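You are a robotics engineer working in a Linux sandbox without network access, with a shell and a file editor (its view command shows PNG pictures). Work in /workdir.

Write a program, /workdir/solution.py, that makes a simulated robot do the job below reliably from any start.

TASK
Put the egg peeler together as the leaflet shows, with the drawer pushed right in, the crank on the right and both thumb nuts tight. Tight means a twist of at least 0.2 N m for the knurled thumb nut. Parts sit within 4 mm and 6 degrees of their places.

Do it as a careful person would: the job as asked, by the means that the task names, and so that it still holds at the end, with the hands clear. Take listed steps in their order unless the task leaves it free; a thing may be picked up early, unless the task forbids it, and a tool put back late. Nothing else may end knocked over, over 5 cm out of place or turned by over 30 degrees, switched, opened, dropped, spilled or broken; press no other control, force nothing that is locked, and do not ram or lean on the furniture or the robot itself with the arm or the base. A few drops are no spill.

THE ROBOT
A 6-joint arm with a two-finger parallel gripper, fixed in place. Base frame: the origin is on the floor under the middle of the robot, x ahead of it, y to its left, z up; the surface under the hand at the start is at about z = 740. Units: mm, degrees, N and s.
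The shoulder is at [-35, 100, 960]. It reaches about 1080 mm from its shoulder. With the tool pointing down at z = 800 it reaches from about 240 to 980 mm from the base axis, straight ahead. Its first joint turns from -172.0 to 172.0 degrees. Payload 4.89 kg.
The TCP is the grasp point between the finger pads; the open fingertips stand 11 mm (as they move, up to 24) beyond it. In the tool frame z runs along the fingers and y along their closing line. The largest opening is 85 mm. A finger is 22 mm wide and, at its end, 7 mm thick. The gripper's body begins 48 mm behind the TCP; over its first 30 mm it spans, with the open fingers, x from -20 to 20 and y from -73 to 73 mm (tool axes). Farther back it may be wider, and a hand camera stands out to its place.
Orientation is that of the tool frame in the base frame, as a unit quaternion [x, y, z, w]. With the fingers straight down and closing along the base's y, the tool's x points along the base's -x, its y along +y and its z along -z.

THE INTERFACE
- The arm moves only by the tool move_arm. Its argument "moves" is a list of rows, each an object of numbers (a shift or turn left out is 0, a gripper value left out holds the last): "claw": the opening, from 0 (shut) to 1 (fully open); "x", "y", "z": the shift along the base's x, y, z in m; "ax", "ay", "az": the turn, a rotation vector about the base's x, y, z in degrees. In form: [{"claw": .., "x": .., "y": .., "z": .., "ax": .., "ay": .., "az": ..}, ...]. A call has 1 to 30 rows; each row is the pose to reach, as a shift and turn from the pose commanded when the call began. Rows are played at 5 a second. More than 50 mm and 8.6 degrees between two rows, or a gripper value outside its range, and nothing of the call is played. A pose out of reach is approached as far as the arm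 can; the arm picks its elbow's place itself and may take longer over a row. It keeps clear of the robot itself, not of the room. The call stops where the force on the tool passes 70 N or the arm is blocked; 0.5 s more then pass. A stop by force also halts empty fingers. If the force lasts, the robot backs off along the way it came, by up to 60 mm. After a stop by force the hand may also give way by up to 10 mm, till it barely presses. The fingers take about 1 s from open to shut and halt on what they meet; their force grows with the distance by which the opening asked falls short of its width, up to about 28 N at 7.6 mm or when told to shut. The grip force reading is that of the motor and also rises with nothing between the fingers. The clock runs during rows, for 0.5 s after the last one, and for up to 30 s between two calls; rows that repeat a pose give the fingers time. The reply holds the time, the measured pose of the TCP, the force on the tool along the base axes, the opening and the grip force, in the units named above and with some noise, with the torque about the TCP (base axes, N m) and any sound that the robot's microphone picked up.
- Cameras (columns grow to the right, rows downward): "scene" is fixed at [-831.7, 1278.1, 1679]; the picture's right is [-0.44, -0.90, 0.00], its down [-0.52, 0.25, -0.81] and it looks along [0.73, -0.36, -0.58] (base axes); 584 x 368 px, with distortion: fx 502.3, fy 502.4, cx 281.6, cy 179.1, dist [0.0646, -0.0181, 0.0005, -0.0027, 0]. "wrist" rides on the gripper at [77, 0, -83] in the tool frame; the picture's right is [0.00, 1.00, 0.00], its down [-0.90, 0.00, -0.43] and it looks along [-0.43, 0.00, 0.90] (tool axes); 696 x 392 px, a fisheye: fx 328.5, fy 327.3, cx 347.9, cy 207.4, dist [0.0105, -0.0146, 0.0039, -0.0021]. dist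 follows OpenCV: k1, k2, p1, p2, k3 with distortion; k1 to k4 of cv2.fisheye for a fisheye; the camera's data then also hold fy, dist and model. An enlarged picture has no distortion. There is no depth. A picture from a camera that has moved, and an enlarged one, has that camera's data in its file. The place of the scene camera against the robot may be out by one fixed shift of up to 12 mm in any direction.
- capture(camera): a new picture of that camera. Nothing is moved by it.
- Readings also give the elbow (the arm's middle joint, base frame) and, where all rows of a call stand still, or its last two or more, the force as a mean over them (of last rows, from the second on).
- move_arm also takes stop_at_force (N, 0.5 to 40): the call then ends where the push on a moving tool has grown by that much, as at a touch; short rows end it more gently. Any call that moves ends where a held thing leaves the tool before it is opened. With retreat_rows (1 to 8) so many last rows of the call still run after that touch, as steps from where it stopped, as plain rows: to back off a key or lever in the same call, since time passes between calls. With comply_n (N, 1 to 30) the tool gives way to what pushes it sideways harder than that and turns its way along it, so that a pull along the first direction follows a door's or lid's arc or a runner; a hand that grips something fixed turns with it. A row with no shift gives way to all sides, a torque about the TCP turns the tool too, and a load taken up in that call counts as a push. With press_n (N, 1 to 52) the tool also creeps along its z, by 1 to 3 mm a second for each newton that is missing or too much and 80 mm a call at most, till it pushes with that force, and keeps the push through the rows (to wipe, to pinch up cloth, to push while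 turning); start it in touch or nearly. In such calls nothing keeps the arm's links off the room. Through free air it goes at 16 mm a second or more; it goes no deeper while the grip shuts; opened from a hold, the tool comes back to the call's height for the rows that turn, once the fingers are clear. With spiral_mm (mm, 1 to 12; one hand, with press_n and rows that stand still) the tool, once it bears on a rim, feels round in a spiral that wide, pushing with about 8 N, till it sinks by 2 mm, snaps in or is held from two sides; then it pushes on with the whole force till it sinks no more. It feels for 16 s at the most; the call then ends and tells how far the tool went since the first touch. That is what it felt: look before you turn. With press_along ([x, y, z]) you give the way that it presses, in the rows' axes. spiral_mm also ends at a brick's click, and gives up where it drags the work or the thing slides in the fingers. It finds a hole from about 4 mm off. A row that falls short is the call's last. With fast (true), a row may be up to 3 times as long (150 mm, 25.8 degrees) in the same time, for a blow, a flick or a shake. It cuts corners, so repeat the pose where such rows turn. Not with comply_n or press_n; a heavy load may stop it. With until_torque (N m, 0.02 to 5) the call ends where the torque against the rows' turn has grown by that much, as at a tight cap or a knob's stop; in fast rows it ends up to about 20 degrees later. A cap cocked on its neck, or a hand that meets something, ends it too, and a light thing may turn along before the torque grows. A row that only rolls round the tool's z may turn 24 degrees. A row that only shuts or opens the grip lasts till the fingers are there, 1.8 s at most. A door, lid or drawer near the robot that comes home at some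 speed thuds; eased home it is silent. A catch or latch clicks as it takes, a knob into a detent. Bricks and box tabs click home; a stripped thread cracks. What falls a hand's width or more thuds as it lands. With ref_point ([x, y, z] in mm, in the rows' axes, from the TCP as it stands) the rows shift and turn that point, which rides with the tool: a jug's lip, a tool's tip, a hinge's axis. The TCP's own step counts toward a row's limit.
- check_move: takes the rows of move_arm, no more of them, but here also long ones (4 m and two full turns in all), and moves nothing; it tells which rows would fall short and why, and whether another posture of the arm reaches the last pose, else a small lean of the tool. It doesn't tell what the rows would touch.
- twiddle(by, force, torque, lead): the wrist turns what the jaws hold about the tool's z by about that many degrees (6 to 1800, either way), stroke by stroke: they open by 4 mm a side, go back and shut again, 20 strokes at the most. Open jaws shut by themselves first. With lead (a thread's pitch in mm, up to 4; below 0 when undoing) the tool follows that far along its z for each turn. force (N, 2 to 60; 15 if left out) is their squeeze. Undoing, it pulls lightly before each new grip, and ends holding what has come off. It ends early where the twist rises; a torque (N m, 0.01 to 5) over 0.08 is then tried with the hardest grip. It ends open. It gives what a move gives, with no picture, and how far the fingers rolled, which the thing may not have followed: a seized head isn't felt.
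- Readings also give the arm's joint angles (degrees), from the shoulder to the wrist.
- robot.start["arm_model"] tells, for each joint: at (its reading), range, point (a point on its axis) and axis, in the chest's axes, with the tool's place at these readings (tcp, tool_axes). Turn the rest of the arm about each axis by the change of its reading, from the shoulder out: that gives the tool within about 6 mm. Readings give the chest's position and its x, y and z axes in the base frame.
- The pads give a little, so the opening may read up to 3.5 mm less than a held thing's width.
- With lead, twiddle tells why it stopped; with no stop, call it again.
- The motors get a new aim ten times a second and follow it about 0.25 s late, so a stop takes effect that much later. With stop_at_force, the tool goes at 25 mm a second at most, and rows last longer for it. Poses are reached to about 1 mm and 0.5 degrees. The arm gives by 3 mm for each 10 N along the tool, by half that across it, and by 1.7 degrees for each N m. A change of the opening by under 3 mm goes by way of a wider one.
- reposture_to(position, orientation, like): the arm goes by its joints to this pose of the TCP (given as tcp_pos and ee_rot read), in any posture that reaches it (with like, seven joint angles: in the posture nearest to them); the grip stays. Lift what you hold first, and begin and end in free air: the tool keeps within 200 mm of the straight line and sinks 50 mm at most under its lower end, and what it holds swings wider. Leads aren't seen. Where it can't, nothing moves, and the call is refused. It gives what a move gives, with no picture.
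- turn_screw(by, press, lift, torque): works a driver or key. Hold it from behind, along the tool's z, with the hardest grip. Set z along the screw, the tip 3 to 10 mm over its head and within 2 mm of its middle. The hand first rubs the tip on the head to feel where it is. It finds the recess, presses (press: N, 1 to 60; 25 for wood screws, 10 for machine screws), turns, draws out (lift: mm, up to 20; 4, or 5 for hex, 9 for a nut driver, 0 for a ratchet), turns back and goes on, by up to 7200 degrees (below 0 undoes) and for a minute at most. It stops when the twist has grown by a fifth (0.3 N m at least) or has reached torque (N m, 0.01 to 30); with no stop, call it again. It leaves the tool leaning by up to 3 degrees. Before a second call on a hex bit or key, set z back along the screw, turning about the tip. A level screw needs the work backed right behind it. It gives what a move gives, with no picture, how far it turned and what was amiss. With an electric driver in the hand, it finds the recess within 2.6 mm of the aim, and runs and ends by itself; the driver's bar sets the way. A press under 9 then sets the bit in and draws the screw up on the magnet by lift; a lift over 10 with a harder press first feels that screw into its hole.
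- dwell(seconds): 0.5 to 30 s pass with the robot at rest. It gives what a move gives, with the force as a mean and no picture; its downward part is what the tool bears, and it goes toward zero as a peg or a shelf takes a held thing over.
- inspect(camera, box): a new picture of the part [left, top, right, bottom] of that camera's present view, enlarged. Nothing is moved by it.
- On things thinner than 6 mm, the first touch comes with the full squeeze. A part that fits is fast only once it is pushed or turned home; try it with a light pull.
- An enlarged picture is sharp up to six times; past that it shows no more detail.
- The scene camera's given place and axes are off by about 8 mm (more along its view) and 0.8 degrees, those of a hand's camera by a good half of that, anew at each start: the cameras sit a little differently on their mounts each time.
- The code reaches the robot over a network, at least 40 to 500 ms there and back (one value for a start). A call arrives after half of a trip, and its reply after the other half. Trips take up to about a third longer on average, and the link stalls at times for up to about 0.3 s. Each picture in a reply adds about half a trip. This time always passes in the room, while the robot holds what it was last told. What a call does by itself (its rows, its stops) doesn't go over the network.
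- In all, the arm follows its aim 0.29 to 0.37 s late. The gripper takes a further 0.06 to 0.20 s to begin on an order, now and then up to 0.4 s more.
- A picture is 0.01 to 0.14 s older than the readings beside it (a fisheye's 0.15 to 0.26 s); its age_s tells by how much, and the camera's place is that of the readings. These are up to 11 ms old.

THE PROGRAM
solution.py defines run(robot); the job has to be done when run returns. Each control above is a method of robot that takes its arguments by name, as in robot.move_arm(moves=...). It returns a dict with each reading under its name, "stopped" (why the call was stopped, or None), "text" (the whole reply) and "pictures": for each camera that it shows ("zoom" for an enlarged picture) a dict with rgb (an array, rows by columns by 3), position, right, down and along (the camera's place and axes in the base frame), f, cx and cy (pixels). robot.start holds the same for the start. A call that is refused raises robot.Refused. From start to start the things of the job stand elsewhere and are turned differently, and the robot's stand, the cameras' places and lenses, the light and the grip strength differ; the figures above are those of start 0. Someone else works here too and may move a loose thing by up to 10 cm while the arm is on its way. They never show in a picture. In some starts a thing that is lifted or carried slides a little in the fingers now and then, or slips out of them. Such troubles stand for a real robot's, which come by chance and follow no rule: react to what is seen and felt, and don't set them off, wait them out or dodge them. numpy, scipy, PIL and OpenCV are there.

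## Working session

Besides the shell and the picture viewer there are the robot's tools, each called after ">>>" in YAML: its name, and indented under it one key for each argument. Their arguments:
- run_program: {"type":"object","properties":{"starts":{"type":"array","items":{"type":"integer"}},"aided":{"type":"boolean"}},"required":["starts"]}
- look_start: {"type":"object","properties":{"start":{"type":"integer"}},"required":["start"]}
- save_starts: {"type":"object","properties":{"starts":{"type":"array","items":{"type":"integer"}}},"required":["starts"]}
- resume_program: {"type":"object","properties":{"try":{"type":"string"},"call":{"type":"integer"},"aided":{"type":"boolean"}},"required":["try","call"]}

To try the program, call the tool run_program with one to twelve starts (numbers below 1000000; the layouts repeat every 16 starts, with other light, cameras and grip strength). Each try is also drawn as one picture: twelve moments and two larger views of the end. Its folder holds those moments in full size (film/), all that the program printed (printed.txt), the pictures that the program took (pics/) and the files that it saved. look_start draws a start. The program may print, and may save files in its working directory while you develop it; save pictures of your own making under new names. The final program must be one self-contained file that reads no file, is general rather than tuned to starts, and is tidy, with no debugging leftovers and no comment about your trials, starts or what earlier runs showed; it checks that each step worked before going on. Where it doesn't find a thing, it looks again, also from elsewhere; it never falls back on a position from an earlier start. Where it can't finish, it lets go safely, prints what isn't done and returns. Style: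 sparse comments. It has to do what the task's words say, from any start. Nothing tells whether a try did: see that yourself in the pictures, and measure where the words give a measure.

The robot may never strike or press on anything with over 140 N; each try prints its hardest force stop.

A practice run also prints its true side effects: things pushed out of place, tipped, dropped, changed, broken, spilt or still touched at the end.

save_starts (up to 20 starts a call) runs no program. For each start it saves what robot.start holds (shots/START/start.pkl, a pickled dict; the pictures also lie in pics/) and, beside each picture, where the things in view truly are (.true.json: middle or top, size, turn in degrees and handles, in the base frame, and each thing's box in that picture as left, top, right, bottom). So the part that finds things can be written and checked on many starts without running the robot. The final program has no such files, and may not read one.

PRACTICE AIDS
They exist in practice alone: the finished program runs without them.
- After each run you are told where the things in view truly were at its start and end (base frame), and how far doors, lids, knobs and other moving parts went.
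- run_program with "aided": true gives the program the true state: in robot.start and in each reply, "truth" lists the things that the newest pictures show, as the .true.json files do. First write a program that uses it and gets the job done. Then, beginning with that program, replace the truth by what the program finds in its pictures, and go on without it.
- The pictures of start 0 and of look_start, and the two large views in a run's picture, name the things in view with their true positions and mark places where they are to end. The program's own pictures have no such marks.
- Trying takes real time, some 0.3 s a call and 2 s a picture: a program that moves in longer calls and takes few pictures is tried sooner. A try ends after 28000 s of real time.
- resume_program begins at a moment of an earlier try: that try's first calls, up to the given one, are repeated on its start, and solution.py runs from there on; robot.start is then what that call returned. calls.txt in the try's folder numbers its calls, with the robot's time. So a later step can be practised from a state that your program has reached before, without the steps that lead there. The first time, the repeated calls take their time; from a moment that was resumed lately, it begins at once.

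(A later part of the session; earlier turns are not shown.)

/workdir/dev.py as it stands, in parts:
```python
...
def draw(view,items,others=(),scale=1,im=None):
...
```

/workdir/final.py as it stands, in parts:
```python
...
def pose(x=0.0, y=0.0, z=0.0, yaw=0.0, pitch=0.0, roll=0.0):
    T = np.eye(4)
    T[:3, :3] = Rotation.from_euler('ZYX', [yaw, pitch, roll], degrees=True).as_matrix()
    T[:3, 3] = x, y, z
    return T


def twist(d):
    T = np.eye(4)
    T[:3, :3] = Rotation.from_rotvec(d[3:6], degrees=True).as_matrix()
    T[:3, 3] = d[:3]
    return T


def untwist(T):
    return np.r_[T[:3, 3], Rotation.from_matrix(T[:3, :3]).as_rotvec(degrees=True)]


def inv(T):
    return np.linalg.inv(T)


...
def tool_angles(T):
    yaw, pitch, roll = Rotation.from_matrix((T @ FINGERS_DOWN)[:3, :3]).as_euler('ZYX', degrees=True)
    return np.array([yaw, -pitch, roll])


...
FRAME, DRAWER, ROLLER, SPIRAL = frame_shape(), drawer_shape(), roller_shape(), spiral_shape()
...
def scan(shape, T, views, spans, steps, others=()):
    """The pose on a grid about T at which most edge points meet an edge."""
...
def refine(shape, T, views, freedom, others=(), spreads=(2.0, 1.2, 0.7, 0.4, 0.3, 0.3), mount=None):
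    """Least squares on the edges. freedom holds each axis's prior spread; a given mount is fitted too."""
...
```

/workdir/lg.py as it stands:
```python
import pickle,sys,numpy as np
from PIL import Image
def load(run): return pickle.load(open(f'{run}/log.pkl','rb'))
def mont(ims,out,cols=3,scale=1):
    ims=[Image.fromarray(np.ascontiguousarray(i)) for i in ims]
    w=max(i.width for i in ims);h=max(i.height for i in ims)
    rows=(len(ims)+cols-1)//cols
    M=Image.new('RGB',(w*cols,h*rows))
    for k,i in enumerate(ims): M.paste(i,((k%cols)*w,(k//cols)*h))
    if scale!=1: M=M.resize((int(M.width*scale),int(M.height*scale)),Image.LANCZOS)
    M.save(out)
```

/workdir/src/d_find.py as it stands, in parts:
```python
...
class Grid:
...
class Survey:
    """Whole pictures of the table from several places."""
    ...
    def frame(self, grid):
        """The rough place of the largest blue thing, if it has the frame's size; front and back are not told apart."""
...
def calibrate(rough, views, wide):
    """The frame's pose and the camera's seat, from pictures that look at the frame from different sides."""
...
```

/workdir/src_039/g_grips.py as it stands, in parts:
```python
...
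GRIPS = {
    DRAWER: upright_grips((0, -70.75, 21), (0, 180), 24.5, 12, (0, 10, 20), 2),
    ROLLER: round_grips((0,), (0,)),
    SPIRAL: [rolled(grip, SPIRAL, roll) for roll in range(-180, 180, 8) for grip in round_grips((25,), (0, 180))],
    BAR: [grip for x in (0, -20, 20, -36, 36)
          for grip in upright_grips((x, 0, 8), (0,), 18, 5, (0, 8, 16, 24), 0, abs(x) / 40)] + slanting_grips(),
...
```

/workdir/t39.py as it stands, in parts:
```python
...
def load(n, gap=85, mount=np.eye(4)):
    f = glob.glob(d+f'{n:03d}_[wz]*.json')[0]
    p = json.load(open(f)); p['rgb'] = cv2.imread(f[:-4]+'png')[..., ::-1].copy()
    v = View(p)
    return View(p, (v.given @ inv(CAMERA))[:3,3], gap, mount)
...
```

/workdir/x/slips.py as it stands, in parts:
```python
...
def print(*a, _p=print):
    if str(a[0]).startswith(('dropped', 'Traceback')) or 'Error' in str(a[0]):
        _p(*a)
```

```bash
cd /workdir; grep -v '#dev$' src/g_grips.py | sed -n 1,110p; cat > t41.py <<'E'
from t39 import *
import dev
M = twist(np.array([1.15,0.54,7.55,-0.46,0.23,0.17]))
v = load(79, 30, M)
print(untwist(v.hand), tool_angles(v.hand))
for g in GRIPS[DRAWER][:6]: print(g.width, g.T[:3,3], tool_angles(g.T))
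F = pose(306.73,686.75,738.33,37.46)
T0 = F @ pose(0,-130,121)
fits=[]
for roll in range(-20,21,5):
  for pitch in range(-20,21,5):
    T = T0 @ pose(0,-70,25) @ pose(pitch=pitch, roll=roll) @ pose(0,70,-25)
    T = scan(DRAWER, T, [v], (12,6,12,0,0,0),(2,1,2,1,1,1))
    fits.append(refine(DRAWER, T, [v], (9,9,9,6,6,3), spreads=(3,2,1.5,1,.7,.4)))
fits.sort(key=lambda f:-f.support)
for f in fits[:6]: print(round(f.support,2), f.count, untwist(inv(T0)@f.T))
im = dev.draw(v, [(DRAWER, fits[0].T)], scale=1.5)
im2 = dev.draw(v, [(DRAWER, T0)], scale=1.5)
cv2.imwrite('v/a.png', np.vstack([im,im2])[...,::-1])
E
python t41.py
```

```text
# ---------------------------------------------------------------- choosing a grip

PICK_PLAY, RELEASE_PLAY = 12.0, 8.0


def hand_boxes(gap):
    """Half of the hand as boxes that run back from a front face: x range, y range, front."""
    tip, half = tip_length(gap), gap / 2
    return np.array([(-11, 11, half, half + 7, tip), (-11, 11, half, half + 14, tip - 8),
                     (-18, 18, half, half + 30, tip - 36), (-20, 20, 0, 58 + 0.18 * gap, -48),
                     (-55, 38, 0, 32, -70), (-28, 28, 0, 38, -70), (0, 100, 0, 25, -65), (-70, 70, 0, 70, -185)])


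def lowest(T, gap):
    """The level of the hand's lowest corner."""
    x0, x1, _, y1, front = hand_boxes(gap).T
    return T[2, 3] + (np.minimum(T[2, 0] * x0, T[2, 0] * x1) - abs(T[2, 1]) * y1 + T[2, 2] * front).min()


def clearance(T, gap, points, table):
    """The least distance of the hand at T from the points and from the table."""
    x0, x1, y0, y1, front = hand_boxes(gap).T
    points = points[norm(points[:, :2] - T[:2, 3] + 80 * T[:2, 2]) < 170]
    x, y, z = ((points[:, :3] - T[:3, 3]) @ T[:3, :3]).T[..., None].astype(np.float32)
    gaps = np.array([np.maximum(x0 - x, x - x1), np.maximum(y0 - abs(y), abs(y) - y1), z - front])
    distance = np.sqrt((gaps.clip(0) ** 2).sum(0)) + gaps.max(0).clip(None, 0) - points[:, 3:]
    return min(distance.min(initial=np.inf), lowest(T, gap) - table + 1)


def wrist_clearance(balls, points, table):
    """The same for the wrist, with each point taken as the top of a column."""
    apart = (balls[:, None] - points[:, :3]).clip([-np.inf, -np.inf, 0])
    return min((norm(apart) - points[:, 3]).min(), balls[:, 2].min() - table) - WRIST_RADIUS


class Grip:
    """A pinch, in the part's axes; the fingertips reach depth beyond its point."""

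    def __init__(self, point, yaw, width, depth, pitch=0.0, roll=0.0, cost=0.0):
        self.width, self.pitch, self.cost = width, pitch, cost
        self.pinch = tool(point, yaw, pitch, roll)
        self.ahead = tip_length(width) - depth
        self.T = self.pinch @ pose(z=-self.ahead)


def upright_grips(point, yaws, width, depth, pitches, slack=0.0, cost=0.0):
    """Grips whose lowest corner is level with that of the unpitched one, give or take the slack."""
    return [Grip(point, yaw, width, depth - max(0.0, 11 * np.sin(np.radians(abs(pitch))) - slack), pitch, cost=cost)
            for yaw in yaws for size in pitches for pitch in {size, -size}]


def steep_grips(yaw, width, *rows):
    """Grips for a part that has fallen over, each given as pitch, height and depth."""
    return [Grip((0, 0, z), yaw, width, depth, sign * pitch, cost=0.5 + abs(pitch % 90 - 45) / 60)
            for pitch, z, depth in rows for sign in (-1, 1)]


def flat_grips():
    """Across the whole height of a guard that lies on its face."""
    return [Grip((x, 0, 37.5), yaw + swing, 75, depth - abs(swing) / 6, roll=roll, cost=cost + (8 - depth) / 4)
            for x, swing, cost in ((0, 0, 0), (25, 0, 0.4), (50, 0, 0.8), (0, 15, 2), (0, 25, 3), (25, 20, 3.5))
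            for x, swing in {(a * x, b * swing) for a in (-1, 1) for b in (-1, 1)}
            for depth in (4.5, 8) for yaw in (0, 180) for roll in (-90, 90)]


def round_grips(xs, yaws):
    return [Grip((x, 0, 0), yaw, 29.6, depth, pitch, cost=0.1 * (8 - depth) + 0.02 * abs(x - xs[0]))
            for x in xs for yaw in yaws for depth in (8, 4) for pitch in range(-24, 25, 8)]


def rolled(grip, shape, roll):
    turn = rolled_over(shape, pose(), roll)
    grip.pinch, grip.T = turn @ grip.pinch, turn @ grip.T
    return grip


def tube_grips():
    """Across the pipe's tube from any side, only to lay it elsewhere."""
    return [Grip((x, 0, 68.3), yaw, 7.7, depth, roll=roll, cost=x / 30 + 0.2 * (7 - depth))
            for x in (25, 45) for yaw in (0, 180) for depth in (7, 3) for roll in range(-180, 180, 15)]


def slanting_grips():
    """For a bar that lies on its side: it is stood on end, taken by its other faces and laid flat."""
    return [rolled(Grip((-x * sign, 0, 13), 0, width, depth, pitch * sign, cost=0.5 + abs(x - 20) / 40), BAR, roll)
            for width, depth, pitch, roll in ((18, 3, 45, 0), (16, 3, 45, 90), (16, 9, 0, 90))
            for sign in (-1, 1) for x in (20, 0, 45)]


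FLIPS = [pose(), pose(yaw=180)]
ALL_ROUND = [pose(yaw=yaw) for yaw in range(0, 360, 15)]
SYMMETRIES = {DRAWER: [pose()], SPIRAL: [pose()], GUARD: FLIPS, PIPE: FLIPS, NUT: ALL_ROUND, FUNNEL: ALL_ROUND,
              BAR: [rolled_over(BAR, flip, roll) for flip in FLIPS for roll in (0, 180)],
              ROLLER: [flip @ pose(roll=roll) for flip in FLIPS for roll in range(-36, 37, 6)]}
GRIPS = {
    DRAWER: upright_grips((0, -70.75, 21), (0, 180), 24.5, 12, (0, 10, 20), 2),
    ROLLER: round_grips((0,), (0,)),
    SPIRAL: [rolled(grip, SPIRAL, roll) for roll in range(-180, 180, 8) for grip in round_grips((25,), (0, 180))],
    BAR: [grip for x in (0, -20, 20, -36, 36)
          for grip in upright_grips((x, 0, 8), (0,), 18, 5, (0, 8, 16, 24), 0, abs(x) / 40)] + slanting_grips(),
    NUT: upright_grips((0, 0, 9.5), (0,), 24.6, 5.5, (0, 10, 20, 30), 2)
    + steep_grips(0, 24.6, (45, 12.3, 4.8), (60, 13, 5), (75, 13.5, 5), (90, 14, 5), (110, 9, 5), (135, 2.4, 4.8),
                  (155, 4.5, 5), (180, 5.5, 5.5))
    + [Grip((0, 0, 7.35), 90, 14.7, 5, roll=roll, cost=1.5) for roll in (-90, 90)],
    GUARD: [grip for x, z, cost in ((0, 54, 0), (0, 61, 1), (-15, 58, 2), (15, 58, 2))
            for grip in upright_grips((x, 0, z), (0,), 3.6, 17, (0, 10, 20), 5, cost)] + flat_grips(),
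    PIPE: upright_grips((0, 0, 82), (90,), 19.2, 7.5, (0, 8, 16, 24), 5)
    + steep_grips(90, 19.2, (35, 80, 4), (45, 77, 1), (60, 85.5, 3.5), (75, 85, 6)),
[ 427.87  529.03  894.51   57.7  -170.27    0.44] [37.44 -0.29 -0.19]
24.5 [  0.   -70.75  32.91] [ 0. -0.  0.]
24.5 [ -2.07 -70.75  32.73] [ 0. 10.  0.]
24.5 [  2.07 -70.75  32.73] [  0. -10.   0.]
24.5 [ -4.68 -70.75  33.85] [ 0. 20.  0.]
24.5 [  4.68 -70.75  33.85] [  0. -20.   0.]
24.5 [  0.   -70.75  32.91] [180.  -0.   0.]
0.56 182 [-1.6   0.47 -9.67 -5.99  0.12 -0.53]
0.55 116 [-6.72  7.29 14.68  8.76  4.78 -0.1 ]
0.55 109 [-4.63  8.1  22.67 13.68 -3.13 -0.87]
0.54 179 [-4.29  0.63 -9.36 -5.71  3.84  0.17]
0.54 113 [-5.31  7.2  13.84  8.53  1.02 -0.34]
0.53 129 [-8.48  8.06 21.8  13.42  9.79 -0.45]
```

View /workdir/v/a.png

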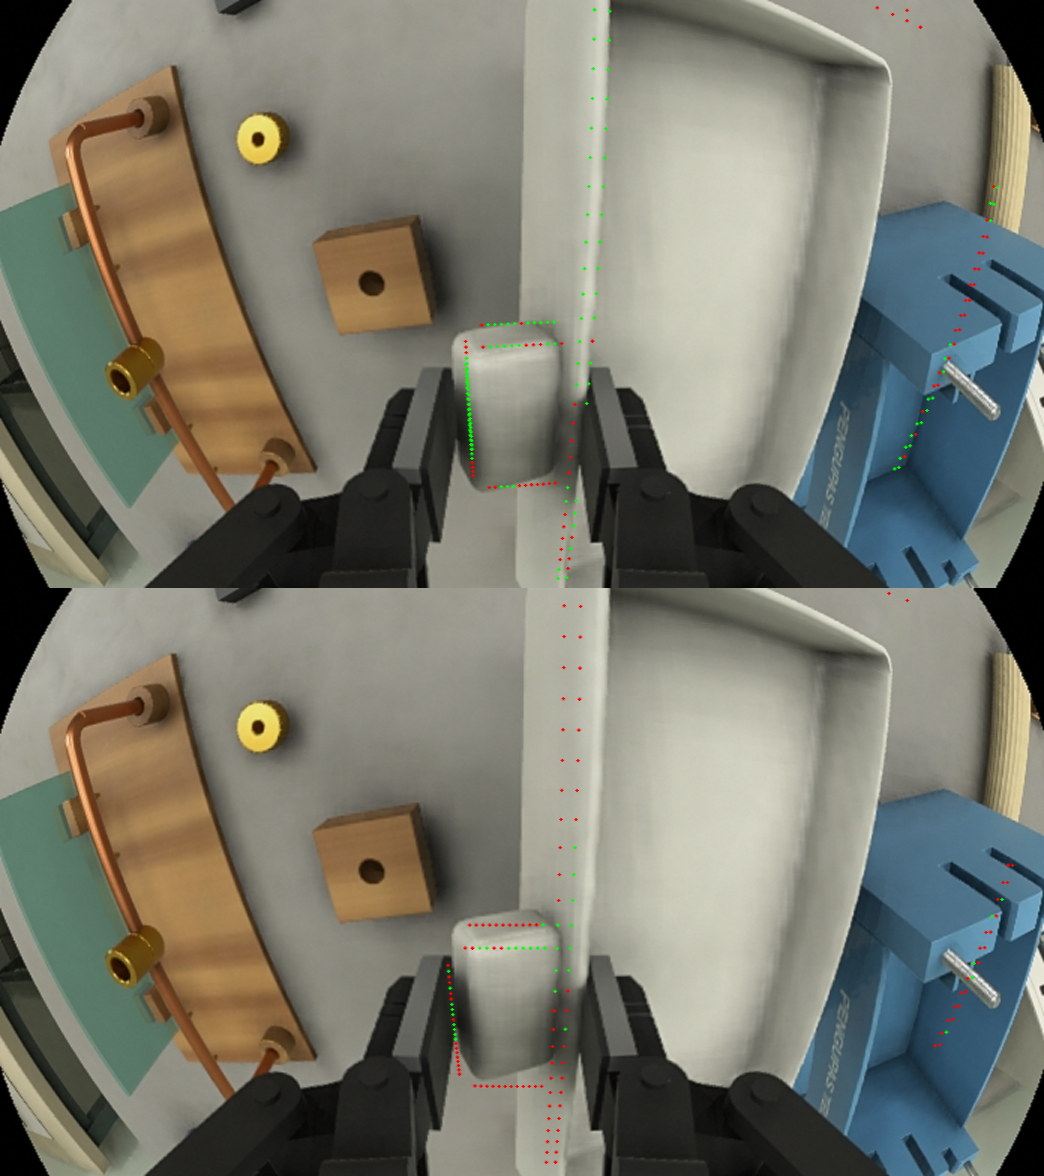

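```bash
cd /workdir; sed -i 's/for roll in range(-20,21,5)/for roll in range(-45,-14,5)/; s/for pitch in range(-20,21,5)/for pitch in range(-10,11,5)/' t41.py; python t41.py | tail -6; grep -v '#dev$' src/g_grips.py | sed -n 110,170p; head -14 runs/037_start136/log.txt | cut -c1-200; grep -h " follow " runs/03[0-7]*/log.txt | awk '{print $4,$5}' | sort | head -12; for f in runs/0[23]*/log.txt; do grep -A4 "take shell drawer" $f | grep "grip\|lifted" | tr '\n' ' ' | cut -c1-150; echo; done | grep . | head -70
```

```text
0.68 226 [  2.15 -14.11 -29.62 -24.31  -3.17  -1.71]
0.66 236 [  3.23 -14.59 -27.84 -25.43  -1.84  -0.42]
0.64 217 [  5.6  -21.25 -15.06 -29.77  -1.61  -0.18]
0.53 225 [  4.14 -17.04 -21.79 -28.21  -2.24  -0.66]
0.52 234 [ -3.97 -14.19 -29.6  -24.78   0.9    0.39]
0.5 222 [  6.47 -25.64 -42.85 -35.76  -3.96  -3.28]
    + steep_grips(90, 19.2, (35, 80, 4), (45, 77, 1), (60, 85.5, 3.5), (75, 85, 6)),
    FUNNEL: upright_grips((0, 0, 54), (0,), 52.6, 10, (0, 8, 16, 24), 5)
    + steep_grips(0, 52.6, *((pitch, 52, 10) for pitch in (34, 45, 60, 75, 90, 110, 135, 155, 180)))}


class Transfer:
    """The best way to take a part to one of several poses, each given with its cost."""

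    def __init__(self, bench, part, targets, lift, grips=None):
        self.bench, self.part, self.cost = bench, part, np.inf
        on_rest = part.fallen or part.shape is ROLLER and part.T[2, 3] > bench.table + 18
        here, there = np.vstack([bench.obstacles(part, not on_rest), part.bumps]), bench.obstacles(part)
        covered = part.fallen and bench.covered(part)
        sources = [(part.T @ symmetry, 20.0 * covered) for symmetry in SYMMETRIES[part.shape]]
        floor = bench.table + STAND_TOP * (part.fallen and bench.wood[bench.grid.index(part.centre)])
        doubtful = bench.rests if part.fallen else None
        for grip in sorted(grips or GRIPS[part.shape], key=lambda grip: grip.cost + 0.03 * abs(grip.pitch)):
            limit = self.cost - grip.cost
            first, source = self.best(sources, grip, PICK_PLAY, here, floor, 40, limit, doubtful)
            second, target = self.best(targets, grip, RELEASE_PLAY, there, bench.table, lift, limit - first)
            if first + second < limit:
                self.cost, self.grip, self.source, self.target = grip.cost + first + second, grip, source, target

    def best(self, options, grip, play, points, floor, lift, limit, doubtful=None):
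        arm, best = self.bench.arm, (np.inf, None)
        for P, cost in options:
            T = P @ grip.T
            back, cost = T @ pose(z=-65), cost + 0.03 * max(lean(T), 2 * lean(T) - 45)
            if cost < min(limit, best[0]) and all(arm.reaches(t, 8, 166) for t in (T, raised(T, lift), back)):
                room = clearance(T, grip.width + play, points, floor)
                if lean(T) > STEEP:
                    balls = np.vstack([arm.wrist_balls(T), arm.wrist_balls(back)])
                    room = min(room, wrist_clearance(balls, points, self.bench.table) - 4)
                cost += 0.3 * max(0.0, 4 - room) ** 2 + 0.02 * max(0.0, 15 - room) + abs(arm.posture(T)[1]) / 1000
                cost += 0.03 * max(0.0, 20 - arm.posture(raised(T, lift))[2])
                if doubtful is not None:
                    cost += np.clip(1 - clearance(T, grip.width + play, doubtful, 0), 0, 2) * 2.5
                best = min(best, (cost, P), key=lambda option: option[0])
        return best


class Held(Turned):
    """A part in the fingers, in the axes of the pinch. A plate is seen edge-on, and may have slid by the slack."""

    def __init__(self, part, grip):
        super().__init__(part.shape, inv(grip.pinch))
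        self.part, self.grip, self.pinch = part, grip, pose(z=grip.ahead)
        self.slack = 20.0 * (grip.width < 4)

    @property
    def T(self):
        """The part in the tool's axes."""
        return self.pinch @ self.local

    def tool_for(self, P):
        """The tool's pose that brings the part to P; a spiral may stay as it has rolled in the fingers."""
        return P @ pose(roll=untwist(self.grip.T @ self.T)[3] * (self.shape is SPIRAL)) @ inv(self.T)
  31   48.5 calibrate <0.75 n9065>
  31   48.5 loose [('water funnel', [593.8, 265.9, 739.0, -0.0]), ('shell drawer', [463.7, 461.4, 739.0, -90.5]), ('rubber roller', [613.6, 703.0, 760.3, 160.8]), ('rubber roller', [592.5, 641.9, 760.
  31   48.5 STEP drawer
  31   48.5 plan 2.31 [-1, -1, -1, -1, -1, -1, -1, -1, -1, -1, -1, -1] []
  31   48.5 turn -1 10 12 [-60.  -0.   0.] [  0. -63.  90.]
  43   96.1 follow <0.75 n2347> [ 4.99 -0.12  0.    0.    0.    0.1 ]
  43   96.1 plan 1.42 [-1, -1] []
  43   96.1 turn -1 2 2 [120.  -0.   0.] [ 0. 63. 90.]
  54  125.2 follow <0.42 n2549> [ 1.77  1.48  0.   -0.    0.    1.36]
  54  125.2 TROUBLE the frame is not where it was turned to 
  81  169.2 follow <0.33 n2479> [ -7.49   7.95   0.    -0.     0.   -12.18]
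  92  195.0 calibrate <0.60 n8829>
  92  195.0 loose [('water funnel', [594.8, 266.0, 737.8, -0.0]), ('shell drawer', [463.3, 461.1, 737.8, -90.5]), ('rubber roller', [612.9, 702.9, 759.1, 160.8]), ('rubber roller', [592.2, 642.2, 759.
  92  195.0 STEP drawer
<0.33 n2479>
<0.42 n2549>
<0.50 n2555>
<0.50 n2569>
<0.53 n2583>
<0.62 n1718>
<0.62 n2037>
<0.62 n2057>
<0.63 n1653>
<0.63 n1703>
<0.63 n2024>
<0.63 n2031>
  59  160.2 grip 25.30 24.50 40.70 [-0.09  0.04  0.48]   60  162.8 lifted 25.30 [ 0.15  0.02 -1.34] [0.03 0.1  0.01] 
 117  309.0 grip 25.00 24.50 43.90 [-0.29  0.04  0.25]  118  311.5 lifted 25.00 [ 0.09 -0.15 -1.24] [-0.06  0.09  0.02]  178  449.0 grip 24.70 24.50 4
 121  338.9 grip 24.60 24.50 30.50 [0.15 0.01 0.39]  122  341.5 lifted 24.60 [ 0.03  0.   -1.27] [-0.07  0.06  0.  ] 
  47  125.4 grip 24.70 24.50 43.00 [-0.07 -0.11  0.23]   48  128.0 lifted 24.70 [ 0.07  0.08 -1.06] [ 0.07 -0.07  0.01] 
  36  101.2 grip 24.70 24.50 41.40 [-0.08 -0.01  0.3 ]   37  103.8 lifted 24.70 [-0.12 -0.01 -0.99] [-0.09  0.08  0.  ] 
  36   99.8 grip 25.10 24.50 34.80 [-0.2  -0.12  0.51]   37  102.5 lifted 25.10 [-0.07 -0.09 -1.37] [-0.08  0.07 -0.03] 
  36   94.8 grip 24.80 24.50 39.90 [ 0.03 -0.15  0.34]   37   97.5 lifted 24.80 [-0.15  0.02 -1.33] [-0.04  0.05  0.01] 
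  49  135.8 grip 25.10 24.50 29.30 [-0.24  0.    0.18]   50  138.5 lifted 25.10 [-0.1  -0.56 -0.8 ] [-0.03  0.02 -0.04] 
  60  170.0 grip 24.80 24.50 43.70 [-0.11 -0.01  0.55]   61  172.6 lifted 24.80 [ 0.11 -0.18 -1.3 ] [-0.03  0.08  0.06] 
  61  159.8 grip 24.60 24.50 32.50 [ 0.01 -0.1   0.23]   62  162.3 lifted 24.60 [-0.13  0.15 -1.1 ] [-0.04  0.05 -0.02] 
  49  135.7 grip 24.80 24.50 23.70 [-0.06 -0.08  0.23]   50  138.3 lifted 24.80 [-0.06  0.17 -1.24] [ 0.04 -0.03  0.02]  111  296.6 grip 24.80 24.50 2
  76  213.0 grip 25.00 24.50 35.00 [-0.01  0.01  0.11]  118  353.6 grip 24.90 24.50 34.80 [-0.14  0.15  0.34]  119  356.2 lifted 24.90 [ 0.12  0.09 -1
  60  162.1 grip 24.80 24.50 44.00 [-0.01  0.18  0.45]   61  164.7 lifted 24.80 [ 0.03 -0.28 -1.06] [0.   0.07 0.  ] 
 190  508.4 grip 24.80 24.50 27.70 [-0.06  0.03  0.22]  191  510.9 lifted 24.80 [ 0.06 -0.15 -1.09] [-0.07  0.05  0.04] 
  47  143.7 grip 24.80 24.50 22.70 [0.26 0.   0.28]   48  146.5 lifted 24.80 [ 0.08 -0.19 -1.07] [-0.08  0.06 -0.01] 
  37  103.4 grip 25.00 24.50 20.70 [-0.08 -0.32  0.29]   38  106.1 lifted 25.00 [-0.06  0.11 -1.17] [ 0.05 -0.06 -0.03] 
  48  127.2 grip 25.00 24.50 37.40 [ 0.09 -0.12  0.21]   49  129.8 lifted 25.00 [ 0.03  0.01 -1.23] [-0.07 -0.04 -0.01] 
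  59  176.0 grip 0.00 24.50 17.60 [-0.07  0.06  0.08]   91  267.9 grip 24.80 24.50 20.90 [0.1  0.05 0.3 ]   92  270.6 lifted 24.80 [ 0.09 -0.12 -1.24]
 122  386.5 grip 24.60 24.50 39.00 [-0.24  0.06  0.23]  123  389.4 lifted 24.60 [ 0.47 -0.06 -0.93] [-0.08  0.03 -0.02] 
  47  133.7 grip 24.60 24.50 23.60 [ 0.06 -0.15  0.11]   48  136.4 lifted 24.60 [ 0.11  0.   -1.  ] [ 0.04 -0.06  0.  ] 
  36  101.1 grip 25.10 24.50 23.30 [-0.13 -0.07  0.23]   37  103.9 lifted 25.10 [ 0.08 -0.04 -1.3 ] [-0.05  0.1   0.01] 
  61  168.8 grip 24.90 24.50 29.80 [0.04 0.13 0.29]   62  171.3 lifted 24.90 [-0.23 -0.28 -1.52] [-0.05  0.03  0.  ] 
  61  167.8 grip 24.80 24.50 20.50 [ 0.01 -0.06  0.08]   62  170.4 lifted 24.80 [ 0.04 -0.42 -1.16] [-0.06  0.06 -0.02] 
  76  205.9 grip 24.70 24.50 26.90 [0.03 0.19 0.17]   77  208.5 lifted 24.70 [ 0.08 -0.21 -1.43] [-0.07  0.01  0.03]  120  340.5 grip 24.60 24.50 26.8
  60  171.9 grip 24.90 24.50 40.70 [-0.06  0.16  0.22]   61  174.6 lifted 24.90 [-0.21  0.2  -1.21] [ 0.03  0.09 -0.01] 
  59  154.7 grip 0.20 24.50 29.80 [ 0.09 -0.21  0.07]   91  226.3 grip 25.00 24.50 36.70 [ 0.   -0.08  0.33]   92  228.8 lifted 25.00 [ 0.07  0.08 -1.
 122  339.3 grip 24.80 24.50 36.20 [-0.09  0.18  0.24]  123  341.9 lifted 24.80 [ 0.05 -0.16 -1.17] [-0.09  0.07  0.  ] 
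  36   85.4 grip 24.60 24.50 29.80 [-0.27  0.05  0.32]   37   88.0 lifted 24.60 [ 0.05  0.07 -1.12] [-0.06  0.04 -0.06] 
  60  164.4 grip 25.40 24.50 23.00 [-0.12 -0.05  0.23]   61  167.2 lifted 24.70 [ 0.11 -0.15 -1.01] [-0.05  0.06 -0.01] 
  37   96.3 grip 24.60 24.50 26.70 [-0.09 -0.14  0.39]   38   98.8 lifted 24.60 [-0.08 -0.51 -0.91] [ 0.08 -0.08 -0.03] 
  93  258.4 grip 24.70 24.50 21.00 [ 0.01 -0.06  0.05]   94  261.0 lifted 24.70 [-0.09 -0.33 -1.36] [-0.11  0.04  0.  ] 
  60  177.1 grip 24.70 24.50 41.30 [ 0.2  -0.09  1.24]   61  179.9 lifted 24.70 [-0.21  0.2  -1.21] [ 0.03  0.09 -0.01]  167  519.7 grip 24.70 24.50 4
  36  102.4 grip 25.10 24.50 25.10 [-0.14 -0.09  0.35]   37  105.2 lifted 25.10 [-0.11 -0.15 -1.1 ] [-0.1   0.08  0.  ]   80  255.4 grip 24.50 24.50 2
  37   98.7 grip 24.60 24.50 27.20 [ 0.07 -0.1   0.22]   38  101.3 lifted 24.60 [ 0.03 -0.26 -1.32] [ 0.05 -0.12  0.04] 
  59  158.9 grip 0.10 24.50 29.80 [-0.05  0.04  0.01]   91  233.4 grip 24.90 24.50 36.90 [0.01 0.01 0.35]   92  235.9 lifted 24.90 [ 0.08 -0.04 -1.18]
  83  235.0 grip 24.60 24.50 23.10 [-0.21 -0.03  0.13]   84  237.8 lifted 24.60 [-0.27  0.06 -1.25] [-0.04  0.06  0.01] 
  37  101.8 grip 24.80 24.50 27.50 [-0.22 -0.11  0.13]   38  104.4 lifted 24.80 [ 0.17 -0.21 -1.42] [ 0.07 -0.07 -0.01] 
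  36   97.7 grip 24.80 24.50 30.70 [ 0.05 -0.26  0.36]   37  100.3 lifted 24.80 [ 0.14  0.3  -1.2 ] [-0.07  0.07  0.02] 
  67  152.2 grip 24.90 24.50 31.80 [0.19 0.05 0.28]   68  155.0 lifted 24.90 [-0.35 -0.23 -1.15] [-0.06  0.08  0.02] 
  36   75.4 grip 24.50 24.50 30.90 [-0.19 -0.09  0.28]   37   77.9 lifted 24.50 [-0.14 -0.39 -0.78] [-0.02  0.06 -0.01] 
  60  144.4 grip 24.90 24.50 33.80 [-0.06  0.13  0.3 ]   61  147.0 lifted 24.90 [ 0.04 -0.47 -1.34] [-0.05  0.04  0.02] 
  61  164.4 grip 24.90 24.50 39.30 [ 0.03 -0.18  0.26]   62  167.1 lifted 24.90 [-0.26 -0.02 -1.39] [-0.03  0.06 -0.02] 
  49  121.5 grip 24.80 24.50 20.20 [ 0.04 -0.12  0.28]   50  124.2 lifted 24.80 [ 0.   -0.05 -1.14] [ 0.03 -0.07 -0.01] 
  76  190.8 grip 24.70 24.50 30.90 [-0.14 -0.14  0.17]   77  193.3 lifted 24.70 [ 0.07  0.01 -1.21] [-0.07  0.05  0.  ] 
  60  144.7 grip 24.50 24.50 35.10 [0.34 0.05 3.01]   61  147.2 lifted 24.50 [ 0.21  0.05 -1.31] [0.   0.09 0.  ] 
  47  120.6 grip 24.70 24.50 39.70 [ 0.05 -0.06  0.23]   48  123.3 lifted 24.70 [ 0.31 -0.12 -1.06] [0.01 0.03 0.02] 
  37   77.9 grip 24.80 24.50 28.60 [ 0.07 -0.04  0.07]   38   80.4 lifted 24.80 [ 0.06 -0.11 -1.08] [ 0.05 -0.06  0.01]   80  193.0 grip 24.90 24.50 2
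  48  105.9 grip 24.70 24.50 35.70 [0.06 0.15 0.03]   49  108.5 lifted 24.70 [ 0.24 -0.17 -1.18] [-0.1  -0.04  0.02] 
  97  218.1 grip 24.80 24.50 35.90 [-0.14 -0.17  0.08]   98  220.6 lifted 24.80 [-0.1  -0.16 -1.21] [0.03 0.09 0.  ] 
  48  104.8 grip 24.60 24.50 37.90 [ 0.15 -0.06  0.25]   49  107.3 lifted 24.60 [-0.01  0.   -1.41] [-0.07  0.06  0.  ] 
 121  326.9 grip 24.90 24.50 21.80 [ 0.14 -0.03  0.21]  122  329.7 lifted 24.90 [ 0.06  0.1  -1.36] [-0.07  0.05  0.03] 
  47  110.8 grip 24.90 24.50 43.30 [-0.2   0.08  0.34]   48  113.5 lifted 24.90 [-0.54 -0.02 -1.32] [ 0.07 -0.02 -0.03] 
  36   76.4 grip 24.70 24.50 37.70 [ 0.09 -0.07  0.4 ]   37   79.0 lifted 24.70 [ 0.01  0.07 -1.28] [-0.05  0.04  0.  ] 
  36   68.2 grip 24.70 24.50 27.00 [-0.11 -0.01  0.  ]   37   70.7 lifted 24.70 [ 0.25 -0.08 -1.11] [-0.04  0.03  0.04] 
```

```bash
cd /workdir; ls runs/037_start136/pics | grep png | head -50 | tr '\n' ' '; sed -n 14,24p runs/037_start136/log.txt | cut -c1-200; grep -l "follow <0.5[03]" runs/*/log.txt; grep -B2 -A3 "follow <0.5[03]" runs/*/log.txt | cut -c1-170; grep -n "follow\|calibrate" src/f_bench.py
```

```text
000_scene.png 000_wrist.png 002_wrist.png 004_wrist.png 007_wrist.png 009_wrist.png 011_wrist.png 014_wrist.png 016_wrist.png 018_wrist.png 021_wrist.png 023_wrist.png 027_zoom.png 030_zoom.png 032_zoom.png 035_zoom.png 037_zoom.png 048_zoom.png 051_zoom.png 053_zoom.png 063_zoom.png 065_zoom.png 068_zoom.png 072_wrist.png 074_wrist.png 076_wrist.png 078_wrist.png 081_wrist.png 083_wrist.png 085_wrist.png 087_wrist.png 090_wrist.png 092_wrist.png 095_zoom.png 097_zoom.png 100_zoom.png 104_zoom.png 106_zoom.png 108_zoom.png 111_zoom.png 113_zoom.png 116_zoom.png 123_wrist.png 140_zoom.png 142_zoom.png 145_zoom.png 152_zoom.png 166_zoom.png 168_zoom.png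 170_zoom.png   92  195.0 STEP drawer
  92  195.0 plan 0.24 [] []
  92  195.0 take shell drawer 0.20 0 [89.5   0.03  0.  ] [100.17   0.     0.  ]
  94  211.6 spot shell drawer <0.83 n277> [-0.43 -0.1  -0.   -0.    0.    0.22] #0
  96  216.3 descend None [ 0.91 -0.46  0.49  0.   -0.29  0.36] [ 0.5  1.3 -0.2]
  97  218.1 grip 24.80 24.50 35.90 [-0.14 -0.17  0.08]
  98  220.6 lifted 24.80 [-0.1  -0.16 -1.21] [0.03 0.09 0.  ]
 100  223.7 held shell drawer <0.63 n124> [ 0.29 -0.23 -0.56 -0.3  -0.04 -0.06] #1
 100  223.7 frame <0.53 n63> [ 0.53  0.14 -0.   -0.    0.   -0.06] #2
 103  233.0 drawer in -62 [  0.05 -62.62  11.34  -0.09  -0.19   0.2 ] [-0.3  0.8 -1.7]
 111  255.8 drawer pushed [-0.67 -0.14  0.64  0.19 -0.12 -0.22] [-0.1 -0.7 -0.3]
runs/030_start120/log.txt
runs/032_start42/log.txt
runs/037_start138/log.txt
runs/030_start120/log.txt-  43  129.5 plan 1.41 [-1, -1] []
runs/030_start120/log.txt-  43  129.5 turn -1 2 2 [120.  -0.   0.] [ 0. 63. 90.]
runs/030_start120/log.txt:  54  163.9 follow <0.50 n2555> [ 1.79 -1.02  0.    0.   -0.    0.41]
runs/030_start120/log.txt-  54  163.9 plan 0.23 [] []
runs/030_start120/log.txt-  54  163.9 take shell drawer 0.20 0 [89.64  0.04 -0.02] [99.79 -0.   -0.  ]
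runs/030_start120/log.txt-  56  168.5 spot shell drawer <0.83 n294> [-0.48 -1.   -0.   -0.    0.    0.11] #0
--
runs/032_start42/log.txt-  92  251.7 plan 2.59 [1, 1, 1, 1, 1, 1, 1, 1, 1, 1, 1, 1] []
runs/032_start42/log.txt-  92  251.7 turn 1 10 12 [60. -0.  0.] [ 0. 63. 90.]
runs/032_start42/log.txt: 105  293.2 follow <0.50 n2569> [-1.71  1.59  0.   -0.    0.   -0.04]
runs/032_start42/log.txt- 105  293.2 plan 1.54 [1, 1] []
runs/032_start42/log.txt- 105  293.2 turn 1 2 2 [-120.   -0.    0.] [  0. -63.  90.]
runs/032_start42/log.txt- 117  328.2 follow <0.72 n2553> [-3.16  0.98  0.   -0.   -0.    0.73]
--
runs/037_start138/log.txt-  91  235.9 plan 2.54 [1, 1, 1, 1, 1, 1, 1, 1, 1, 1, 1] []
runs/037_start138/log.txt-  91  235.9 turn 1 10 11 [60. -0.  0.] [ 0. 63. 90.]
runs/037_start138/log.txt: 104  279.4 follow <0.53 n2583> [ 0.14 -1.15  0.    0.   -0.   -1.18]
runs/037_start138/log.txt- 104  279.4 plan 1.50 [1] []
runs/037_start138/log.txt- 104  279.4 turn 1 1 1 [-120.   -0.    0.] [  0. -63.  90.]
runs/037_start138/log.txt- 116  315.2 follow <0.64 n2507> [-1.3   1.02  0.   -0.    0.    0.69]
52:        self.tours, self.calibrated = 0, False
87:        floor = max(TABLE + 230, self.top + 36 + (hang or 24) if self.calibrated else 0)
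96:        return self.views(apply(F, 90 * Z), footprint(FRAME, F, 15 * self.calibrated), sides, hang)
106:        fit = calibrate(rough, views[2::-1] + views[3:], wide)
107:        note('calibrate', fit)  #dev
109:            self.F, self.arm.mount, self.calibrated = fit.T, fit.mount, True
111:    def follow_frame(self, guess, hang=None):
117:        note('follow', fit, untwist(inv(guess) @ fit.T))  #dev
128:                placed = self.calibrated and self.follow_frame(self.F)
130:                self.calibrated = False
132:                placed = self.calibrated
```

```bash
cd /workdir; cat > t42.py <<'E'
import t39
from t39 import *
import dev
t39.d='runs/037_start136/pics/'
w0 = [load(n, 6) for n in (2,4,7,9,11,14,16,18,21,23)]
v0 = [load(n) for n in (27,30,32,35,37)]
c = np.array([650,400,740.])
rough = Survey(w0, 740, c).frame(Grid([c], 620, 3))
fit = calibrate(rough, v0[2::-1]+v0[3:], w0)
print(fit.support, fit.count, untwist(fit.T), untwist(fit.mount))
M = fit.mount
w1 = [load(n, 6, M) for n in (72,74,76,78,81,83,85,87,90,92)]
v1 = [load(n, 85, M) for n in (104,106,108,111,113)]
rough = Survey(w1, 740, c).frame(Grid([c], 620, 3))
f = calibrate(rough, v1[2::-1]+v1[3:], w1); print('cal', f.support, f.count, untwist(f.T), untwist(f.mount))
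ims=[]
for ns in ((63,65,68),(95,97,100)):
    v2 = [load(n, 85, M) for n in ns]
    T = f.T.copy(); T[2,3] = fit.T[2,3]
    g = refine(FRAME, T, v2, (5,5,0,0,0,3)); print('at true', g.support, g.count, untwist(g.T))
    ims += [dev.draw(v, [(FRAME, g.T)]) for v in v2]
    rng = np.random.default_rng(0)
    for k in range(14):
        d = rng.uniform(-1,1,3)*[15,15,10]
        T = scan(FRAME, g.T@pose(d[0],d[1],0,d[2]), v2, (30, 30, 0, 0, 0, 12), (2, 2, 1, 1, 1, 1.5))
        h = refine(FRAME, T, v2, (5,5,0,0,0,3)); print(d, untwist(inv(g.T)@T)[[0,1,5]], round(h.support,2), untwist(inv(g.T)@h.T)[[0,1,5]])
dev.mont(ims,'v/a.png',3,1)
E
python t42.py
```

```text
0.7368338704109192 9044 [732.36 421.22 738.45  -0.01  -0.01   9.25] [-3.23 -0.86  2.88 -0.49 -0.1  -0.47]
cal 0.7297134399414062 8664 [719.95 444.57 738.78  -0.    -0.   -79.93] [-3.4  -0.63  2.47 -0.5  -0.1  -0.43]
at true 0.8005616068840027 2554 [719.95 444.77 738.45  -0.    -0.   -79.89]
[ 4.11 -6.91 -9.18] [-0.86 -0.03 -0.18] 0.8 [-0.01 -0.   -0.  ]
[-14.5    9.4    8.26] [2.77 1.8  0.76] 0.38 [0.46 1.48 0.75]
[3.2  6.88 0.87] [-0.68 -1.18 -0.63] 0.8 [-0.04 -0.02 -0.03]
[13.05  9.48 -9.95] [-4.43  2.39  0.55] 0.26 [-3.42  2.09  0.9 ]
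[ 10.72 -13.99   4.59] [-0.37 -0.84  0.09] 0.8 [ 0. -0.  0.]
[-9.73 10.9   0.83] [0.41 1.04 0.83] 0.79 [0.02 0.06 0.05]
[-6.01 -2.32 -9.43] [-1.73 -1.   -0.43] 0.8 [-0.04 -0.01 -0.01]
[-11.27   5.12   2.94] [-0.98 -0.36 -0.06] 0.8 [-0.01 -0.   -0.  ]
[ 3.46 -3.49  9.94] [-3.14 -0.59 -0.56] 0.79 [-0.19  0.   -0.04]
[14.43  5.57  3.01] [ 0.76 -1.16  0.01] 0.8 [ 0.01 -0.01  0.  ]
[ 5.65 -3.33 -7.3 ] [0.21 1.4  0.2 ] 0.8 [0.   0.01 0.01]
[ 6.64  0.76 -3.8 ] [ 0.53 -0.84 -0.8 ] 0.8 [-0.02 -0.02 -0.03]
[-0.42 11.68  8.68] [ 1.39 -0.18 -0.32] 0.8 [ 0. -0. -0.]
[-4.27  2.15 -3.56] [-0.4  -0.1  -0.56] 0.8 [-0.01  0.   -0.01]
at true 0.8243508338928223 2516 [719.94 444.68 738.45  -0.    -0.   -79.88]
[ 4.11 -6.91 -9.18] [-0.86 -0.03 -0.18] 0.82 [-0.  0. -0.]
[-14.5    9.4    8.26] [2.77 1.8  0.76] 0.37 [0.48 1.31 0.69]
[3.2  6.88 0.87] [-0.71  0.82 -0.63] 0.82 [-0.01  0.02 -0.02]
[13.05  9.48 -9.95] [-0.49  1.7   0.55] 0.52 [-0.06  0.56  0.29]
[ 10.72 -13.99   4.59] [-0.37 -0.84  0.09] 0.82 [-0. -0.  0.]
[-9.73 10.9   0.83] [ 0.44 -0.96 -0.67] 0.82 [-0.   -0.01 -0.02]
[-6.01 -2.32 -9.43] [ 0.24 -1.33 -0.43] 0.82 [-0.   -0.01 -0.01]
[-11.27   5.12   2.94] [ 1.02 -0.26 -0.06] 0.82 [ 0. -0.  0.]
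[ 3.46 -3.49  9.94] [-3.14 -0.59 -0.56] 0.81 [-0.13  0.   -0.03]
[14.43  5.57  3.01] [ 0.76 -1.16  0.01] 0.82 [ 0.   -0.01  0.  ]
[ 5.65 -3.33 -7.3 ] [0.21 1.4  0.2 ] 0.83 [-0.    0.01  0.01]
[ 6.64  0.76 -3.8 ] [ 0.66  1.16 -0.8 ] 0.6 [ 0.04  0.31 -0.17]
[-0.42 11.68  8.68] [ 1.39 -0.18 -0.32] 0.82 [ 0.  0. -0.]
[-4.27  2.15 -3.56] [-0.4  -0.1  -0.56] 0.82 [-0.    0.   -0.01]
```

```bash
cd /workdir; cat > t43.py <<'E'
import t39, time
from t39 import *
def one(guess, views):
    T = scan(FRAME, guess, views, (30, 30, 0, 0, 0, 12), (2, 2, 1, 1, 1, 1.5))
    T = scan(FRAME, T, views, (7, 7, 0, 0, 0, 2.5), (0.7, 0.7, 1, 1, 1, 0.3))
    return refine(FRAME, T, views, (5, 5, 0, 0, 0, 3))
t39.d='runs/037_start136/pics/'
M = twist(np.array([-3.23,-0.86,2.88,-0.49,-0.1,-0.47])); G = pose(719.95,444.7,738.45,-79.89)
rng = np.random.default_rng(0)
for ns in ((63,65,68),(95,97,100)):
    v2 = [load(n, 85, M) for n in ns]
    print([round(one(G@pose(*(rng.uniform(-1,1,4)*[25,25,0,10])), v2).support,2) for k in range(25)])
t39.d='runs/039_start143/pics/'
M = twist(np.array([1.15,0.54,7.55,-0.46,0.23,0.17])); G = pose(306.73,686.75,738.33,37.46)
v2 = [load(n, 85, M) for n in (107,109,111)]
t=time.time()
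fits = [(one(G@pose(x,y,0,a), v2),x,y,a) for x,y,a in itertools.product((0,-50,50,-100,100),(0,-50,50,-100,100),(0,-20,20))]
print(time.time()-t)
for f,*r in sorted(fits,key=lambda f:-f[0].support)[:10]: print(round(f.support,2), f.count, untwist(f.T), r)
E
python t43.py; grep -h " follow " runs/03[0-7]*/log.txt | awk '{print $5,$4}' | tr -d 'n>' | sort -n | head -8
```

```text
[0.8, 0.8, 0.8, 0.8, 0.8, 0.4, 0.8, 0.8, 0.8, 0.8, 0.8, 0.8, 0.8, 0.8, 0.8, 0.8, 0.8, 0.8, 0.8, 0.8, 0.8, 0.8, 0.8, 0.8, 0.4]
[0.83, 0.82, 0.4, 0.82, 0.82, 0.83, 0.82, 0.82, 0.83, 0.82, 0.83, 0.83, 0.82, 0.4, 0.39, 0.82, 0.83, 0.82, 0.82, 0.82, 0.83, 0.83, 0.82, 0.82, 0.4]
17.802379369735718
0.83 2144 [360.73 773.46 738.33   0.    -0.    52.84] [100, 0, 20]
0.82 2145 [360.67 773.5  738.33   0.    -0.    52.8 ] [100, 50, 20]
0.82 2145 [360.68 773.47 738.33   0.    -0.    52.77] [100, 0, 0]
0.57 2152 [359.94 774.04 738.33  -0.    -0.    52.31] [100, 50, 0]
0.4 2194 [349.9  759.28 738.33   0.    -0.    52.81] [50, 50, 20]
0.4 2194 [349.89 759.26 738.33   0.    -0.    52.82] [50, 0, 20]
0.28 2209 [347.7  756.31 738.33   0.     0.    52.59] [50, 50, 0]
0.24 2358 [316.54 806.95 738.33   0.    -0.    52.87] [100, 100, 20]
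0.21 1312 [234.3  588.57 738.33  -0.     0.    52.36] [-100, -50, 0]
0.19 1309 [242.77 581.81 738.33  -0.     0.    52.58] [-100, -50, 20]
1143 <0.76
1190 <0.76
1207 <0.80
1241 <0.84
1258 <0.79
1307 <0.78
1309 <0.85
1337 <0.77
```

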